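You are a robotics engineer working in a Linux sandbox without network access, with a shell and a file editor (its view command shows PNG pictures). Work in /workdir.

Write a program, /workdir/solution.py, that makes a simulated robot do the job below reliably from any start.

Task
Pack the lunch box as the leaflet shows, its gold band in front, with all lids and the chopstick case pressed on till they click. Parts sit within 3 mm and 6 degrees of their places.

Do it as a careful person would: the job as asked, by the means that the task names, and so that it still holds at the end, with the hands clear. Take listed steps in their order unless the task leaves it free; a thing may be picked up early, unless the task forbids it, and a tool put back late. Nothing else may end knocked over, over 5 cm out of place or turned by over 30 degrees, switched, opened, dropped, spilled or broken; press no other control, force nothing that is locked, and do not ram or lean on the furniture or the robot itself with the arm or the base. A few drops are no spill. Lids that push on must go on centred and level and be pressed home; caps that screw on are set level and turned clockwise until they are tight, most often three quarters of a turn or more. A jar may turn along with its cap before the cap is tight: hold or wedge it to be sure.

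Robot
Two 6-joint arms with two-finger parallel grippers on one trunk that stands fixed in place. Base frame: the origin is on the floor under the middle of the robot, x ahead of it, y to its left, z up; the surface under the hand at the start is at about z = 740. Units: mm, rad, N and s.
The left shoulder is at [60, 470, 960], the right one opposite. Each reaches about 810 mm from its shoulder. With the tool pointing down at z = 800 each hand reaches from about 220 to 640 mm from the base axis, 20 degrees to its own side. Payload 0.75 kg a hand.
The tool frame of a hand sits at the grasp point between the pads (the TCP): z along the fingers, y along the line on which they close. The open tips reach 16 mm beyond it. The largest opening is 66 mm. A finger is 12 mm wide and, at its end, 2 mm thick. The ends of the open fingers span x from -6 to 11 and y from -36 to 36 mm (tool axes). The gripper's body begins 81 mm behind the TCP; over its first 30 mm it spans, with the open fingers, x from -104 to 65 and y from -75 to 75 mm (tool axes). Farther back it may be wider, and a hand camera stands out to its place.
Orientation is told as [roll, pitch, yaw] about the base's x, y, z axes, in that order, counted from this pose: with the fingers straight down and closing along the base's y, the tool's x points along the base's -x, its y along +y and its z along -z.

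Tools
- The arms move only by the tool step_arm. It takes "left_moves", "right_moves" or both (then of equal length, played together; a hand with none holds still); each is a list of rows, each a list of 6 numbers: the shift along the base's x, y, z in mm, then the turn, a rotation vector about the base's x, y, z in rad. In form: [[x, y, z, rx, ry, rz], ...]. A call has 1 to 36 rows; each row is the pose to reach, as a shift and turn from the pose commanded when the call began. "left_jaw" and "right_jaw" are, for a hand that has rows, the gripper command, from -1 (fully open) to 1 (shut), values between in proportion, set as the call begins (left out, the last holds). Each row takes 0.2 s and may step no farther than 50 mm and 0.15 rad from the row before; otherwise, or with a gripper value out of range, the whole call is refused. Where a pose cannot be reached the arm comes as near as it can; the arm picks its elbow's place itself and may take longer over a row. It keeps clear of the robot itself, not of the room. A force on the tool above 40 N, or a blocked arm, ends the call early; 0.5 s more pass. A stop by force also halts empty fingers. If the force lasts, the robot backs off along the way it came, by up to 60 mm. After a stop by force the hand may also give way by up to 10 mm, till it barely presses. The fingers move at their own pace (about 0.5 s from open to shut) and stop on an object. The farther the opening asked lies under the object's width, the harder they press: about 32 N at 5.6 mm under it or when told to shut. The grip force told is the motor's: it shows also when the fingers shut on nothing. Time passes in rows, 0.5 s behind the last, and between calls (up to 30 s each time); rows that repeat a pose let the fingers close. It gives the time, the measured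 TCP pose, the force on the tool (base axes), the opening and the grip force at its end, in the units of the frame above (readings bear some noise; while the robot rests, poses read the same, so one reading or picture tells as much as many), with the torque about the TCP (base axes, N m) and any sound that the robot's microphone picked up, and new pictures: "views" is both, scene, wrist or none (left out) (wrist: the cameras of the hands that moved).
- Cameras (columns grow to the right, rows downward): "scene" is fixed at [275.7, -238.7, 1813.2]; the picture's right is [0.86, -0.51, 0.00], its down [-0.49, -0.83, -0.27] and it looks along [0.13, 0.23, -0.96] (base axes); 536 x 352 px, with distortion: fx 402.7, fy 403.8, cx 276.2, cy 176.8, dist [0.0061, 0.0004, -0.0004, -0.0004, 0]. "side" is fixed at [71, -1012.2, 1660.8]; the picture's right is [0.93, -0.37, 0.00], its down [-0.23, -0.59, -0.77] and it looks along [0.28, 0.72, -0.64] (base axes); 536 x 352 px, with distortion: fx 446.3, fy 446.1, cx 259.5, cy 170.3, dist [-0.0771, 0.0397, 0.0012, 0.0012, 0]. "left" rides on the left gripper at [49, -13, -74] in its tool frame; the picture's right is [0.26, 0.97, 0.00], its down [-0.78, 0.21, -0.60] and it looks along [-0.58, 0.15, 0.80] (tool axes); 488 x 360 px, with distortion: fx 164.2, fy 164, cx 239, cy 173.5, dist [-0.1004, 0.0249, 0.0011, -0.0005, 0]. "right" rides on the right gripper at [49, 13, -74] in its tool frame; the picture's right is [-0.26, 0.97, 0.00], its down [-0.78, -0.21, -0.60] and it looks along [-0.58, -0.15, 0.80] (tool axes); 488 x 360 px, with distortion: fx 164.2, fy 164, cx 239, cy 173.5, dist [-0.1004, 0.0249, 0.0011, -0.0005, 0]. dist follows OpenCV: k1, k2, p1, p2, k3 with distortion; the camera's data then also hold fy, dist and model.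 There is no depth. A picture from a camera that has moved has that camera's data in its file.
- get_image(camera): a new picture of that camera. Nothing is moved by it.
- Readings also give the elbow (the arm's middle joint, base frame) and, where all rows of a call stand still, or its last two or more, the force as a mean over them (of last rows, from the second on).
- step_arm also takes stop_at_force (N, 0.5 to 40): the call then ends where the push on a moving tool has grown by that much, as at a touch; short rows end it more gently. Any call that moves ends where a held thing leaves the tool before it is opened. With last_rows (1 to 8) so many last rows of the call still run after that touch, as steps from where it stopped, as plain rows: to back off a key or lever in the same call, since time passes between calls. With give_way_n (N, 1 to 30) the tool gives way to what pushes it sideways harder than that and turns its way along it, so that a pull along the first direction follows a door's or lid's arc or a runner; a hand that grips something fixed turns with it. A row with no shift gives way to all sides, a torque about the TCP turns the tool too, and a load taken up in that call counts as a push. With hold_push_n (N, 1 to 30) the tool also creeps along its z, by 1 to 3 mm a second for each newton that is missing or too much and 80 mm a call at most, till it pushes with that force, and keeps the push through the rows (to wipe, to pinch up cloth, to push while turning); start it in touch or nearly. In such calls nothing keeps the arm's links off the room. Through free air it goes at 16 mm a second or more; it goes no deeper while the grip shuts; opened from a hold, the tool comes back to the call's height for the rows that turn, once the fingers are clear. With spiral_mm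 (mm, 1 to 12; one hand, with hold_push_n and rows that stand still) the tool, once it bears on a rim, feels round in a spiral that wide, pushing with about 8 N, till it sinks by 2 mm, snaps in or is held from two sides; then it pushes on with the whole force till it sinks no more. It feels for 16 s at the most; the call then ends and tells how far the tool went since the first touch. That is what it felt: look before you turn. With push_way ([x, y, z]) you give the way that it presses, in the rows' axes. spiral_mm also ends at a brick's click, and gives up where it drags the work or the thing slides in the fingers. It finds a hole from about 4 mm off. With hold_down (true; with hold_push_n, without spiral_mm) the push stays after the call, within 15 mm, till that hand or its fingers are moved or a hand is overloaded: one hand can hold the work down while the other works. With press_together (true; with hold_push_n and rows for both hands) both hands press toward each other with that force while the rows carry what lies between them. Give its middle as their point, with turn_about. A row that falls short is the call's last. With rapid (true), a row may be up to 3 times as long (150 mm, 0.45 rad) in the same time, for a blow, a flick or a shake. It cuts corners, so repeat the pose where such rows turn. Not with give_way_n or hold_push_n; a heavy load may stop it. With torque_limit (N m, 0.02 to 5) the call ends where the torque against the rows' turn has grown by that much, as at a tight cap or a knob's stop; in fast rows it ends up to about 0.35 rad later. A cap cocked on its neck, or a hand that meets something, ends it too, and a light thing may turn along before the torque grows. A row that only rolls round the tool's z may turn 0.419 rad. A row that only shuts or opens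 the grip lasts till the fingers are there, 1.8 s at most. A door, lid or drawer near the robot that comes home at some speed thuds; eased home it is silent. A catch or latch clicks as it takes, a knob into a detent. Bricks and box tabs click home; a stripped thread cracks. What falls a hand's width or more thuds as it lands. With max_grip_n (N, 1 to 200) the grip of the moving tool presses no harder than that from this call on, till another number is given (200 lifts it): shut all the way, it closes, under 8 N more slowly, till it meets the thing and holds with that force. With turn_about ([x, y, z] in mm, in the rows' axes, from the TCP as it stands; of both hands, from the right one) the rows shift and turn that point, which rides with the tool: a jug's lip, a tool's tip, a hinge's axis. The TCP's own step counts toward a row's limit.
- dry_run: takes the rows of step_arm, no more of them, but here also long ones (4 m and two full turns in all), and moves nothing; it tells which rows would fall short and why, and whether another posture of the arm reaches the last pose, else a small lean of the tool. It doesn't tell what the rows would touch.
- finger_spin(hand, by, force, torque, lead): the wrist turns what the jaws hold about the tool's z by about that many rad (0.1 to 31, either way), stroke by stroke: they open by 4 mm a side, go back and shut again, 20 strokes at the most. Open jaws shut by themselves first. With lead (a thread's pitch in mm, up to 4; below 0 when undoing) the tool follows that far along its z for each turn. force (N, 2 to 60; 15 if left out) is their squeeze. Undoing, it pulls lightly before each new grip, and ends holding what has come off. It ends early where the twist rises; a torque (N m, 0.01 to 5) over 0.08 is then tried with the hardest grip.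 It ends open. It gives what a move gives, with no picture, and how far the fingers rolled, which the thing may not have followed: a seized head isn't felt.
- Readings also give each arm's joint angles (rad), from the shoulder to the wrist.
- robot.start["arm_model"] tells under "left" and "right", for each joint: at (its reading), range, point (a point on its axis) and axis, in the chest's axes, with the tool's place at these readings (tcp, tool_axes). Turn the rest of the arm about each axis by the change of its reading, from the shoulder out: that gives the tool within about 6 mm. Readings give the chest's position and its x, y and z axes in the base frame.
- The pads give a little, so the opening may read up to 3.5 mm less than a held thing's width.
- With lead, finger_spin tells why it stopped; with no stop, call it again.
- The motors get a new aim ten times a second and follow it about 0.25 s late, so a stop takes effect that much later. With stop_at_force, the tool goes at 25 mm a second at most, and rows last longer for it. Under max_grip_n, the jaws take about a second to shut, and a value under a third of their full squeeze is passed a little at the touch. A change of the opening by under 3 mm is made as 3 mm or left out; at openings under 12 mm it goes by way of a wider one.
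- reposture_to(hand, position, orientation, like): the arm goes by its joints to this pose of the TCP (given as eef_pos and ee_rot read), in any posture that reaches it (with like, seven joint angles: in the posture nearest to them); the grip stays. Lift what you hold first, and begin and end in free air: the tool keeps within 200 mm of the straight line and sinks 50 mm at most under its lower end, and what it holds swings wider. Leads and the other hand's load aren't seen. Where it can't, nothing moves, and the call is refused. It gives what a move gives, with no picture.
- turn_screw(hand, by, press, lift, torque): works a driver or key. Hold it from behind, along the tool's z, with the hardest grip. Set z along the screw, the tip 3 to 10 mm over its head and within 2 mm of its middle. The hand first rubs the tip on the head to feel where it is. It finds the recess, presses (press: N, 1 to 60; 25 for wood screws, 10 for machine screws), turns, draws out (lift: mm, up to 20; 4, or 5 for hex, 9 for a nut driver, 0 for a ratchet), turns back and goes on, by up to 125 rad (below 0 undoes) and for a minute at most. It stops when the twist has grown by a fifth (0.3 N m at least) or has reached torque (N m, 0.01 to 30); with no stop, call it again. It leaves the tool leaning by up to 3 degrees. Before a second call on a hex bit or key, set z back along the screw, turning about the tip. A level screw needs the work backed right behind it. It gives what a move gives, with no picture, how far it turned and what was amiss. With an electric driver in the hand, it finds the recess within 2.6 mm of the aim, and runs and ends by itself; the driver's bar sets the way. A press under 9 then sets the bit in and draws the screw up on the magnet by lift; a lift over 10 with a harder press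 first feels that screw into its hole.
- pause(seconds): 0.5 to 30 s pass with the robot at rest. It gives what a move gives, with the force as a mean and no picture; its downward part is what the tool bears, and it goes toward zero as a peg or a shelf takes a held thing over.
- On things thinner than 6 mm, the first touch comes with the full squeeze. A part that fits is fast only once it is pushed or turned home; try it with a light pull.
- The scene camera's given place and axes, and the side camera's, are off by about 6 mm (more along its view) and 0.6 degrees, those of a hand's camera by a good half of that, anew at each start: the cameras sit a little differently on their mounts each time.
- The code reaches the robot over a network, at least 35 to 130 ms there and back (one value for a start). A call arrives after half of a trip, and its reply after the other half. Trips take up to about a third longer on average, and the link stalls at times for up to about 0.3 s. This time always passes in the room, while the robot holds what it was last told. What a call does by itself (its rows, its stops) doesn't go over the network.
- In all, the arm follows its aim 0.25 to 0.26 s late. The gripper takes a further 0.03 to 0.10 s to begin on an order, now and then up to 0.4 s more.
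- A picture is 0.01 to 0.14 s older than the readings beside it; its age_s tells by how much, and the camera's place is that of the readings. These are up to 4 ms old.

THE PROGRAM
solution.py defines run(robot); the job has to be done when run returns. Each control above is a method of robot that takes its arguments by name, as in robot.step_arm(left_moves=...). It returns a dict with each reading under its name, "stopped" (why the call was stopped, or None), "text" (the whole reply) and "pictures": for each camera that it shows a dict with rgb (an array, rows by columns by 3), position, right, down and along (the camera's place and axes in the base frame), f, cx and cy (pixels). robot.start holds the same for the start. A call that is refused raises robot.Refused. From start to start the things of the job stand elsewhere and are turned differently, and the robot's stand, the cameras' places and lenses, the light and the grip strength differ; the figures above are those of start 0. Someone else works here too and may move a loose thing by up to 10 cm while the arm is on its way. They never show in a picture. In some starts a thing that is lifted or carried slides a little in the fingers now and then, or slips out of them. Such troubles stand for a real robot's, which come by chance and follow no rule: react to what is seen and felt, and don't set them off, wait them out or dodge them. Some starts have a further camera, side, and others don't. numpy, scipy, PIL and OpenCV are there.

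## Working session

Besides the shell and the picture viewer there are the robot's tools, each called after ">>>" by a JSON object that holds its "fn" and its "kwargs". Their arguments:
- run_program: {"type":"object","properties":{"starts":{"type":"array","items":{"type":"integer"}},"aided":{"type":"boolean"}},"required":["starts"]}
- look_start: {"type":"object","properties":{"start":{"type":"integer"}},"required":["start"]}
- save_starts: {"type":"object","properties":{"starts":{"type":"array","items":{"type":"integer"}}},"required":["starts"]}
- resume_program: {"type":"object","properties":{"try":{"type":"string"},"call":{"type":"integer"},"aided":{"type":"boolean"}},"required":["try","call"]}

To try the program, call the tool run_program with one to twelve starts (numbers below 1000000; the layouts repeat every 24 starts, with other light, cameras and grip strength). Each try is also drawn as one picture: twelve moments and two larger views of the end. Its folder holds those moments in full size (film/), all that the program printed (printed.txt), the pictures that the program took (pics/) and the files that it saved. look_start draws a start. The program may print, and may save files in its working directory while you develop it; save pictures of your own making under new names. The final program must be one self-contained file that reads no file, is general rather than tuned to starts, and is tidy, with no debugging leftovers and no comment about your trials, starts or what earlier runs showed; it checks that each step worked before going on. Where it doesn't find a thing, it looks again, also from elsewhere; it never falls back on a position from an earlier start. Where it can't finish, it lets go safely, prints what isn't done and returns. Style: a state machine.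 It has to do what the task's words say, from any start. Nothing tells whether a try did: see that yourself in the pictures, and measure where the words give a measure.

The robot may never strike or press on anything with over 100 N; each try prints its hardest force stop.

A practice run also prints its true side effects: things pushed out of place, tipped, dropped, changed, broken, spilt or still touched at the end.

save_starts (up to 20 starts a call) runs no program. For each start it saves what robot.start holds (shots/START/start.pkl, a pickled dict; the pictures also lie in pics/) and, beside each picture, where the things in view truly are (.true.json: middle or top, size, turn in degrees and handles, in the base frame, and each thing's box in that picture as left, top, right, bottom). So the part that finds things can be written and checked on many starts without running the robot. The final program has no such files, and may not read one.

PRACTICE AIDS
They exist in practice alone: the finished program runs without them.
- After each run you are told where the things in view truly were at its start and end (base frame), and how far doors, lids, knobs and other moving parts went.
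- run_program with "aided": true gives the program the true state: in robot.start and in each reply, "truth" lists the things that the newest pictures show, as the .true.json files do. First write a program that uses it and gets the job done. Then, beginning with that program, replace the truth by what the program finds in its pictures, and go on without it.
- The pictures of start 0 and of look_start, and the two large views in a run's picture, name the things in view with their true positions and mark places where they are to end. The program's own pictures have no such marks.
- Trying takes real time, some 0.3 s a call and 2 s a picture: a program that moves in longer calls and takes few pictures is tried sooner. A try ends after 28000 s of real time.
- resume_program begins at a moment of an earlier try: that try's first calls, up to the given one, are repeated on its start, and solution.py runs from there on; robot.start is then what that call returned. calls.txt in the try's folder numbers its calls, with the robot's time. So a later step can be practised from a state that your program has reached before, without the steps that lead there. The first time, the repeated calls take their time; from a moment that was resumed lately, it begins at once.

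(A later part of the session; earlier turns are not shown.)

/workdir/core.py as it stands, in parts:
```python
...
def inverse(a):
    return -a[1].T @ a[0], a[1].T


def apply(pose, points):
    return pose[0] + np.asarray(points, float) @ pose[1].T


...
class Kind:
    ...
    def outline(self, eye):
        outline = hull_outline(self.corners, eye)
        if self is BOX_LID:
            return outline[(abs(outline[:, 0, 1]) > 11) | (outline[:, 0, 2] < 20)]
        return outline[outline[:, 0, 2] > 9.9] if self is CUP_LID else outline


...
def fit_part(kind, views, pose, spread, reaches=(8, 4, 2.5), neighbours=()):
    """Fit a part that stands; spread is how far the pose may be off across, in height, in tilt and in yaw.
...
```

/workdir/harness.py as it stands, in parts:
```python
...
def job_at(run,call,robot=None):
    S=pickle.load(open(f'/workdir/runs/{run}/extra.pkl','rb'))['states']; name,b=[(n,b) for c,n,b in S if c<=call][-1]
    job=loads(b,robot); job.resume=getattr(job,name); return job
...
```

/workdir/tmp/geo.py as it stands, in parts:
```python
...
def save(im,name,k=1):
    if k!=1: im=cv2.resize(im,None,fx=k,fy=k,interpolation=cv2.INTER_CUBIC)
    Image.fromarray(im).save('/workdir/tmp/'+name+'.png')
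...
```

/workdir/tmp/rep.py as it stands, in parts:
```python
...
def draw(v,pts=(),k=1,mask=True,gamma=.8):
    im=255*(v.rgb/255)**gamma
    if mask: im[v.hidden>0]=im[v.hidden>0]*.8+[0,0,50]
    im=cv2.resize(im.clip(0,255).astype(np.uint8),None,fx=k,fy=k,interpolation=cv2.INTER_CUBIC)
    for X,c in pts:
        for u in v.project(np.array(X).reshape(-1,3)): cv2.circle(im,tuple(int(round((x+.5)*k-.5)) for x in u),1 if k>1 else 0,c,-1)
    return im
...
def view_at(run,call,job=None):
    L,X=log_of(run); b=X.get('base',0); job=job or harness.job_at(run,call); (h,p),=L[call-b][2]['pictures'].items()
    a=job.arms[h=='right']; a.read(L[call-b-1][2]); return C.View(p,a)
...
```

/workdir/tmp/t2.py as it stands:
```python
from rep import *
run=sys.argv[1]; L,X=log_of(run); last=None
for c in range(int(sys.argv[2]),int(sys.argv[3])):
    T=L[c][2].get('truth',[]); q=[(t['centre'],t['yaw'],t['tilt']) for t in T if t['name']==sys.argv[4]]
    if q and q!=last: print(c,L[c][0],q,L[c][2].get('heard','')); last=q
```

```bash
cd /workdir/tmp; python sm.py 028_start4 | cut -c1-300; echo; awk -F'[][ ]' '$2>=290 && $2<=345' ../runs/028_start8/dbg.txt | grep -v "  sink\|nudge\|cand" | cut -c1-150 | head -30; echo;  grep -n "rice" ../runs/028_start11/dbg.txt | tail -n +3 | grep -v cand | head -5; awk -F'[][ ]' '$2>=660' ../runs/028_start11/dbg.txt | grep -v "  sink" | cut -c1-150 | head -60
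```

```text
== 028_start4
[242 459s] STATE search_part long divider
[251 475s] STATE search_part long divider
[501 865s] PLACED chicken bite [1.8 0.1 0. ] 0.4 False is 1.8 mm and 0 degrees off its place
[515 892s] STATE shift chicken bite
[530 912s] PLACED chicken bite [ 2.6 -0.3  0. ] 0.3 False is 2.7 mm and 0 degrees off its place
[540 930s] STATE shift chicken bite
[775 1293s] PLACED kimchi cup [1.9 0.9 0. ] 0.9 False is 2.1 mm and 0 degrees off its place
[785 1311s] STATE shift kimchi cup
[876 1433s] PLACED cup lid [-2.   0.7  0. ] 0.1 True is 2.1 mm and 0 degrees off its place
[886 1450s] STATE shift cup lid
chick 0.6/2 | chick 0.9/0 | chops 0.0/0 | croqu 1.3/0 | croqu 2.3/1 | cup 0.9z27 | cup 1.3z26 | kimch 0.9z4 | kimch 1.3z4 | long 0.0/0 | lunch 0.0/0 | rice 0.6/0 | rice 1.7/0 | short 0.0/0

[290 535s] box left [0. 0. 0. 0.] 0.0 0 0.0
[290 535s] not clear [357.2 -47.3 744. ]
[294 544s] box right [17.5 -7.6  0.   1.3] 0.39 27 1.1
[294 544s] not clear [297.2 -46.8 744. ]
[297 548s] box right [-0.7 -4.2 -0.1 -1.2] 0.05 2 0.5
[297 548s] not clear [357.2 -47.3 744. ]
[300 552s] box right [ 0.2 10.3  0.1 -1.2] 0.17 6 0.0
[300 552s] not clear [298.2  63.2 744. ]
[303 559s] box right [-0.1  6.5  0.1  1.1] 0.07 3 0.0
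[303 559s] not clear [358.2  62.7 744. ]
[303 559s] STATE next_step 
[303 559s] STATE approach long divider
[303 559s]   short False 365.65942796462394 0.1590403338901707
[303 559s] plan left 4.4 [20.  0. 35.] 5.0 True
[307 569s] part long divider left [-1.6 -0.6 -0.3  0.2] 0.97 182
[310 574s] part long divider left [-1.4  0.6 -0.1 -0.2] 0.56 86
[310 574s] STATE search_part long divider
[313 580s] STATE next_step long divider
[313 580s] STATE approach long divider
[313 580s]   short False 364.87525159446665 0.15860911177443793
[313 580s] plan left 4.3 [20.  0. 35.] 5.0 True
[316 584s] part long divider left [-0.9  0.1 -0.3  0.2] 0.96 181
[319 590s] part long divider left [-1.5  0.6 -0.1 -0.1] 0.58 88
[319 590s] STATE search_part long divider
[322 596s] STATE next_step long divider
[322 596s] STATE approach long divider
[322 596s]   short False 365.03080249779595 0.15760494094878652
[322 596s] plan left 4.3 [20.  0. 35.] 5.0 True
[325 600s] part long divider left [-1.2 -0.  -0.2  0.1] 0.98 184
[328 606s] part long divider left [-1.5  0.5 -0.1 -0.1] 0.57 86

81:[154 332s] part rice roll right [-0.7 -3.6 -0.   0. ] 1.0 44
82:[154 332s] part rice roll right [-0.9 -1.7 -0.  -0. ] 1.0 45
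254:[389 734s] part rice roll left [-0.8  3.3 -0.1 -0. ] 0.81 38
320:[455 846s] part rice roll left [-0.   3.8 -0.1  0. ] 0.79 37
394:[528 964s] part rice roll left [-0.1 -1.4 -0.1 -0. ] 0.79 34
[664 1209s] box left [ 1.   0.7  0.1 -0.3] 0.95 56 11.6
[664 1209s] part chicken bite left [ 0.3 -0.9  0.  -0. ] 0.6 29
[664 1209s]   skin chicken bite [ 1.5  0.7 -2.   0.   0. ] 0.66
[664 1209s] box left [ 0.1  0.8  0.3 -0.1] 0.9 63 28.7
[664 1209s] part chicken bite left [-0.1 -0.1 -0.   0. ] 0.87 48
[664 1209s] spots chicken bite [1.5 0.7] [1.7 0.6]
[664 1209s] PLACED chicken bite [1.6 0.6 0. ] 2.0 False is 1.7 mm and 2 degrees off its place
[664 1209s] STATE next_step chicken bite
[664 1209s] STATE approach chicken bite
[664 1209s]   short True 1.711038307598202 0.034349845018978975
[664 1209s] plan right 4.9 [ 0.   0.  15.5] 0.0 True
[668 1219s] box right [-1.  -0.4  0.   0.2] 0.93 63 10.3
[668 1219s] part chicken bite right [ 0.6 -0.1  0.   0. ] 0.54 29
[668 1219s]   skin chicken bite [0.1 0.4 0.  0.  0. ] 0.87
[668 1219s] STATE take chicken bite
[671 1222s] box right [ 0.  -0.2 -0.  -0.1] 0.95 59 9.4
[671 1222s] part chicken bite right [ 0.3  0.1  0.  -0. ] 0.43 23
[671 1222s]   skin chicken bite [-0.1 -0.  -0.6 -0.   0.1] 0.82
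[676 1233s]   nudge [ 0.7 -0.3  0.4] 2.2 1.9
[677 1236s] gripped 38.2 4.3 [-0.9  0.7 -0.2  0.3  0.1 -0.2]
[677 1236s] STATE shift chicken bite
[680 1239s]   skin chicken bite [-0.4 -0.3 -3.2 -0.4 -0.7] 0.7
[680 1239s] held [-0.4 -0.3 -0.4 -0.   0.  -5.7] skin 38.2
[680 1239s] STATE ease_in chicken bite
[680 1239s]   nudge [2.9 3.8 9.3] 4.1 -5.3
[681 1240s]   nudge [0.7 1.3 2.9] 6.9 -4.1
[682 1241s]   nudge [-0.7 -0.6  1.1] 7.9 -3.9
[683 1242s]   nudge [-0.2  0.2  0.6] 5.3 -5.7
[683 1242s] down [ 0.2 -0.2  5.3  0.7 -0.8 -0.6] -5.7
[687 1249s] STATE inspect chicken bite
[692 1257s] box right [-0.4  0.7 -0.  -0. ] 0.89 64 9.7
[692 1257s] part chicken bite right [ 0.6  0.  -0.  -0. ] 0.67 36
[692 1257s]   skin chicken bite [ 0.3  0.1  0.8 -0.   0. ] 0.88
[692 1257s] box right [ 0.2 -0.6  0.1 -0.1] 0.97 65 29.8
[692 1257s] part chicken bite right [-0.2 -0.3 -0.   0. ] 0.98 53
[692 1257s] spots chicken bite [0.3 0.5] [0.6 0.3]
[692 1257s] PLACED chicken bite [0.4 0.4 0. ] 0.1 False None
[692 1257s] STATE next_step chicken bite
[692 1257s] STATE approach rice roll
[692 1257s]   short False 187.40570906526077 0.08275981308243008
[692 1257s] plan left 1.5 [ 0.  0. 18.] 0.0 True
[696 1266s] part rice roll left [ 0.5 -0.9 -0.3 -0. ] 1.0 52
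[699 1269s] part rice roll left [ 0.5 -0.5 -0.7  0. ] 1.0 52
[702 1275s] part rice roll left [-1.3 -0.1 -0.4 -0. ] 1.0 51
[702 1275s]   skin rice roll [ 0.3 -1.1  0.  -0.   0. ] 0.99
[702 1275s] STATE take rice roll
[705 1278s] part rice roll left [ 0.  -0.3 -0.7 -0. ] 0.9 45
[705 1278s]   skin rice roll [ 0.1  0.1  0.1 -0.   0. ] 1.0
[710 1289s]   nudge [-0.5 -0.5 -0.2] 0.9 3.9
[711 1292s] gripped 37.8 1.5 [ 0.1  1.3 -2.2  0.1  0.  -0.6]
[713 1296s] STATE carry rice roll
[714 1299s] STOPPED stopped in row 11 (left hand): the held thing left the tool; the commanded pose is now the measured one
[714 1299s] STATE recover rice roll
[720 1307s] box left [ 0.8  0.7  0.3 -0.2] 0.97 95 28.2
[720 1307s] STATE search_part rice roll
[723 1310s] box left [-0.1  0.3  0.2 -0. ] 0.97 95 28.6
[726 1314s] cand rice roll 0.88 [320.  146.2 740. ] 0.3 8
[729 1319s] cand rice roll 0.36 [320.4 146.4 740. ] 0.31 24
[732 1327s] cand rice roll 0.4 [320.4 146.3 740. ] 0.34 32
[735 1332s] cand rice roll 0.5 [318.8 146.5 740. ] 0.22 28
```

```bash
cd /workdir/tmp && grep -h "gripped" -B0 ../runs/02[458]*/dbg.txt | awk '$4>30 && $4<39.5 {printf "%s/%s ", $4,$5}'; echo; awk -F'[][ ]' '$2>=240 && $2<=290' ../runs/028_start8/dbg.txt | grep -v "  sink\|nudge\|cand" | cut -c1-150 | tail -22; python t2.py 028_start8 200 310 'lunch box'; python t2.py 028_start11 700 730 'rice roll slice'; cat > t3.py <<'E'
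from rep import *
from core import *
job=harness.job_at('028_start8',309); v=view_at('028_start8',310,job); p=job.part
f=fit_part(p.kind,[v],p.pose,(1.5,.5,.003,.015)); print(f.support)
a=draw(v,[(apply(f.pose,p.kind.outline(apply(inverse(f.pose),v.camera[0]))[:,0]),(0,255,0))],k=2,mask=False)[:600,200:800]
job=harness.job_at('028_start11',722); v=view_at('028_start11',726,job)
save(np.hstack([a,draw(v,k=2,mask=False)[:600,200:800]]),'a')
E
python t3.py
```

```text
38.1/3.5 38.1/3.9 38.1/3.6 37.8/4.0 37.4/4.3 37.1/3.1 36.8/2.7 38.1/1.8 39.2/6.4 39.4/5.2 38.4/4.4 38.8/4.2 38.4/4.5 38.4/4.9 38.4/4.4 38.1/2.3 36.7/2.8 39.4/5.6 38.4/4.2 38.4/3.6 38.4/3.4 38.4/4.2 38.8/4.0 38.4/5.1 38.4/4.4 36.9/2.9 36.5/2.8 38.2/6.9 39.3/7.2 38.4/3.6 37.7/3.9 38.2/3.6 38.2/3.8 38.4/4.2 38.0/2.6 38.0/2.3 39.1/6.6 39.3/4.5 38.0/2.0 38.0/3.3 37.7/4.4 38.0/2.3 38.2/3.4 38.0/2.7 38.0/2.3 39.2/4.3 38.5/4.3 39.2/3.2 38.2/3.7 38.2/4.3 37.8/1.5 38.1/6.0 38.1/3.1 38.1/3.2 38.8/3.8 38.1/2.8 38.1/2.2 36.7/2.9 39.4/5.7 39.4/7.0 38.9/6.6 39.3/4.6 
[251 466s] over [-0.   0.6  0.2  0.4  0.1  0.2]
[251 466s] STATE set_down cup lid
[252 468s] STATE ease_in cup lid
[252 468s] down [ 0.5  0.4  1.  -0.6  0.5  0. ] 3.4
[256 474s] STATE inspect cup lid
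[258 476s] part cup lid right [-0.7 -0.4 -0.3  0. ] 1.0 38
[258 476s] STATE next_step cup lid
[258 476s] STATE clear_way cup lid
[258 476s] STATE fetch_box 
[262 482s] box right [1.3 1.7 0.  0.4] 0.79 19 4.4
[267 492s] wall 3.6
[278 520s] box left [ 1.2 -1.   0.1 -0.9] 0.95 94 33.0
[278 520s] station error [ 1.2 -1.  -0.5]
[278 520s] STATE level_box 
[281 523s] box left [16.4 -1.8  0.3  0.5] 0.37 26 0.3
[281 523s] not clear [298.2  63.2 744. ]
[284 527s] box left [0. 0. 0. 0.] 0.0 0 0.0
[284 527s] not clear [358.2  62.7 744. ]
[287 531s] box left [15.3 -2.5  0.3 -0.4] 0.83 15 1.0
[287 531s] not clear [297.2 -46.8 744. ]
[290 535s] box left [0. 0. 0. 0.] 0.0 0 0.0
[290 535s] not clear [357.2 -47.3 744. ]
200 step_arm [([548.0, -34.0, 767.0], -91.0, 0)] 
268 step_arm [([332.0, 10.0, 767.0], -91.0, 0)] 
270 step_arm [([331.0, 10.0, 767.0], -91.0, 0)] 
279 step_arm [([349.0, -44.0, 767.0], -90.0, 0)] 
700 step_arm [([385.0, 179.0, 755.0], -95.0, 0), ([465.0, 171.0, 755.0], -95.0, 0)] 
712 step_arm [([385.0, 179.0, 755.0], -95.0, 0), ([465.0, 172.0, 775.0], -95.0, 0)] 
713 step_arm [([385.0, 179.0, 755.0], -95.0, 0), ([465.0, 172.0, 814.0], -95.0, 0)] 
714 step_arm [([385.0, 179.0, 755.0], -95.0, 0), ([352.0, 57.0, 765.0], -90.0, 93)] 
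0.5723684210526315
```

View /workdir/tmp/a.png

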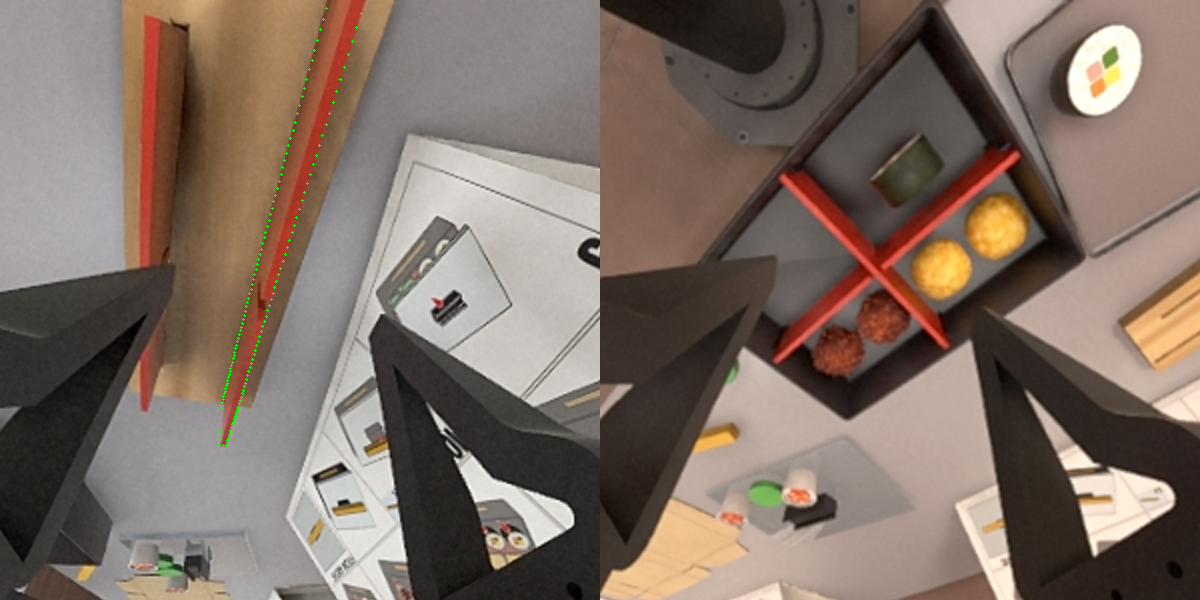

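```bash
cd /workdir/tmp && grep -l "held thing left" ../runs/*/dbg.txt; grep -H "held thing left" ../runs/*/dbg.txt | cut -c1-120; echo; for r in ../runs/02*; do awk -v r=$(basename $r) '/ held \[/{s=$0; sub(/.*held \[/,"",s); sub(/\].*/,"",s); n=split(s,a," "); if (a[1]^2+a[3]^2>20 || a[5]^2>25) print r,$0}' $r/dbg.txt; done | cut -c1-130; cat moved.py | head -20; df -h /workdir | tail -1
```

```text
../runs/017_start7/dbg.txt
../runs/022_start7/dbg.txt
../runs/028_start11/dbg.txt
../runs/017_start7/dbg.txt:[354 644s] STOPPED stopped in row 4 (left hand): the held thing left the tool; the commanded 
../runs/017_start7/dbg.txt:[354 644s] KEY stopped in row 4 (left hand) the held thing left the tool; the commanded pose 
../runs/022_start7/dbg.txt:[1015 1729s] STOPPED stopped in row 33 (right hand): the held thing left the tool; the comman
../runs/028_start11/dbg.txt:[714 1299s] STOPPED stopped in row 11 (left hand): the held thing left the tool; the command

021_start12 [191 365s] held [-1.  -0.4 -2.5  3.2 14.9  0.1] ([0.69, 0.86], 36) 46.2
021_start7 [212 411s] held [-0.6 -0.5 -1.1  2.3 13.   0.1] ([0.69, 0.88], 38) 46.2
021_start7 [240 458s] held [ 0.1 -0.2 -2.   4.7 12.2  0. ] ([0.64, 0.93], 40) 46.7
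022_start7 [210 395s] held [-0.3 -0.4 -1.5  4.1 11.2  0.1] ([0.69, 0.93], 41) 46.2
022_start7 [889 1491s] held [ -2.   -1.8   6.9 -27.7  40.    0.3] ([0.31, 0.67], 28) 46.2
022_start7 [932 1545s] held [ 2.7  4.4 -6.7 12.   5.3  0.1] ([0.64, 0.8], 37) 46.4
023_start17 [348 639s] held [-4.7 -0.2  0.   1.4 17.8 -1.1] ([0.7, 0.88], 45) 2.3
023_start17 [372 677s] held [  9.    0.7   2.   -2.8 -31.6   1.7] ([0.6, 0.93], 40) 2.3
024_start18 [397 729s] held [-4.7 -5.1 -0.4  0.  -0.  61.9] 0.49693300485540826 41.3
024_start18 [401 736s] held [  5.7   3.5   1.1  -0.   -0.  -82.2] 0.5400761783144596 41.3
025_start1 [126 258s] held [-7.   1.9  1.4 -0.  -0.  -0. ] (0.58, 19) 37.3
"python moved.py run...: things that jump between replies while no hand is shut"
import pickle,sys,numpy as np
for run in sys.argv[1:]:
    try: L=pickle.load(open(f'/workdir/runs/{run}/log.pkl','rb'))
    except Exception as e: print(run,e); continue
    last={}; hand={}
    for i,(n,k,r) in enumerate(L):
        for h in('left','right'):
            if h+'_eef_pos' in r: hand[h]=(np.array(r[h+'_eef_pos']),r[h+'_gripper_width'])
        T=r.get('truth',[]); cur={}
        for t in T: cur.setdefault(t['name'],[]).append(t)
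        for name,ts in cur.items():
            old=last.get(name,[])
            if len(ts)>=len(old):
                if len(ts)==len(old):
                    for a,b in zip(old,ts):
                        d=np.linalg.norm(np.subtract(a['centre'],b['centre'])); near=min(np.linalg.norm(p-b['centre']) for p,w in hand.values())
                        if d>6 and all(w>62 for p,w in hand.values()) and name not in('cup lid','kimchi cup') or d>6 and near>45 and all(w>62 for p,w in hand.values()):
                            print(run,i,name,a['centre'],a['yaw'],'->',b['centre'],b['yaw'],'hand',round(near))
                last[name]=ts
/dev/vda        252G  4.9G   77G   7% /
```

```bash
cd /workdir && cp -r src tmp/src_028 && wc -l src/*.py && cat src/build.sh src/final.sh && cat solution.py && cat harness.py
```

```text
   107 src/a_base.py
   238 src/b_arm.py
   275 src/c_view.py
   181 src/d_box.py
   232 src/e_parts.py
   176 src/f_scene.py
   213 src/g_plan.py
   724 src/h_job.py
  2146 total
#!/bin/sh
cd /workdir/src; cat [a-z]_*.py > ../core.py
#!/bin/sh
cd /workdir/src; python - <<'P'
import glob,re
parts=[''.join(l for l in open(f) if not l.rstrip().endswith('#dbg')).strip('\n') for f in sorted(glob.glob('[a-z]_*.py'))]
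open('/workdir/final.py','w').write('\n\n\n'.join(parts)+'\n')
P
python -c "import sys; sys.path.insert(0,'/workdir'); import final"; grep -n "say(\|extra\[\|remember" /workdir/final.py; wc /workdir/final.py
import sys; sys.path.insert(0,'/workdir')
import core, harness
run=harness.wrap(core.run)
import pickle, traceback, numpy as np, builtins
np.set_printoptions(suppress=True,precision=1,linewidth=170)
class Proxy:
    def __init__(s,robot):
        s._r=robot; s.start=robot.start; s.Refused=robot.Refused; s.log=[('start',None,robot.start)]; s.f=open('dbg.txt','w'); s.extra={}; s.t=0; s.base=0
    def __getattr__(s,n):
        f=getattr(s._r,n)
        def g(**k):
            r=f(**k); s.log.append((n,k,r)); s.t=r.get('time_s',s.t)
            if r.get('stopped'): s.say('STOPPED',r['stopped'])
            for key in r:
                if key not in s.start and not key.endswith('mean force') and 'allow a turn' not in key and key not in('stopped','text','pictures','taken','truth') and 'stopped in' not in key: s.say('KEY',key,r[key])
            for l in r.get('text','').split('\n'):
                if 'click' in l or 'thud' in l or 'slip' in l: s.say('TEXT',l)
            return r
        return g
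    def say(s,*a): print(f'[{len(s.log)-1+s.base} {s.t:.0f}s]',*a,file=s.f,flush=True)
class Pk(pickle.Pickler):
    def persistent_id(s,o):
        import core
        if isinstance(o,Proxy): return ('robot',)
        if isinstance(o,core.Kind): return ('kind',o.name)
        if isinstance(o,dict) and 'text' in o and 'pictures' in o: return ('reply',{k:v for k,v in o.items() if k not in('pictures','truth')})
def dumps(o):
    import io; f=io.BytesIO(); Pk(f).dump(o); return f.getvalue()
def loads(b,robot=None):
    import io,core
    class U(pickle.Unpickler):
        def persistent_load(s,p):
            if p[0]=='robot': return robot
            if p[0]=='reply': return p[1]
            return next(k for k in vars(core).values() if isinstance(k,core.Kind) and k.name==p[1])
    return U(io.BytesIO(b)).load()
def job_at(run,call,robot=None):
    S=pickle.load(open(f'/workdir/runs/{run}/extra.pkl','rb'))['states']; name,b=[(n,b) for c,n,b in S if c<=call][-1]
    job=loads(b,robot); job.resume=getattr(job,name); return job
def resumed(run,call,fn=None):
    def go(robot):
        import core
        job=job_at(run,call,robot); robot.base=call
        for a in job.arms: a.read(robot.start)
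        try: (fn or core.Job.run)(job)
        except core.Failed as e: print('Not done',e)
    return wrap(go)
def wrap(fn):
    def run(robot):
        p=Proxy(robot); builtins.say=p.say; builtins.extra=p.extra
        builtins.remember=lambda job,state: p.extra.setdefault('states',[]).append((len(p.log)-1+p.base,state.__name__,(job.__dict__.pop('resume',0),dumps(job))[1]))
        try: fn(p)
        except Exception: traceback.print_exc(file=p.f); print(traceback.format_exc()[-900:])
        p.extra['base']=p.base; p.extra.pop('scene',None); pickle.dump(p.log,open('log.pkl','wb')); pickle.dump(p.extra,open('extra.pkl','wb')); p.f.close()
    return run
def truths(robot,name,reply=None):
    return [t for t in (reply or robot.start)['truth'] if t['name']==name]
```

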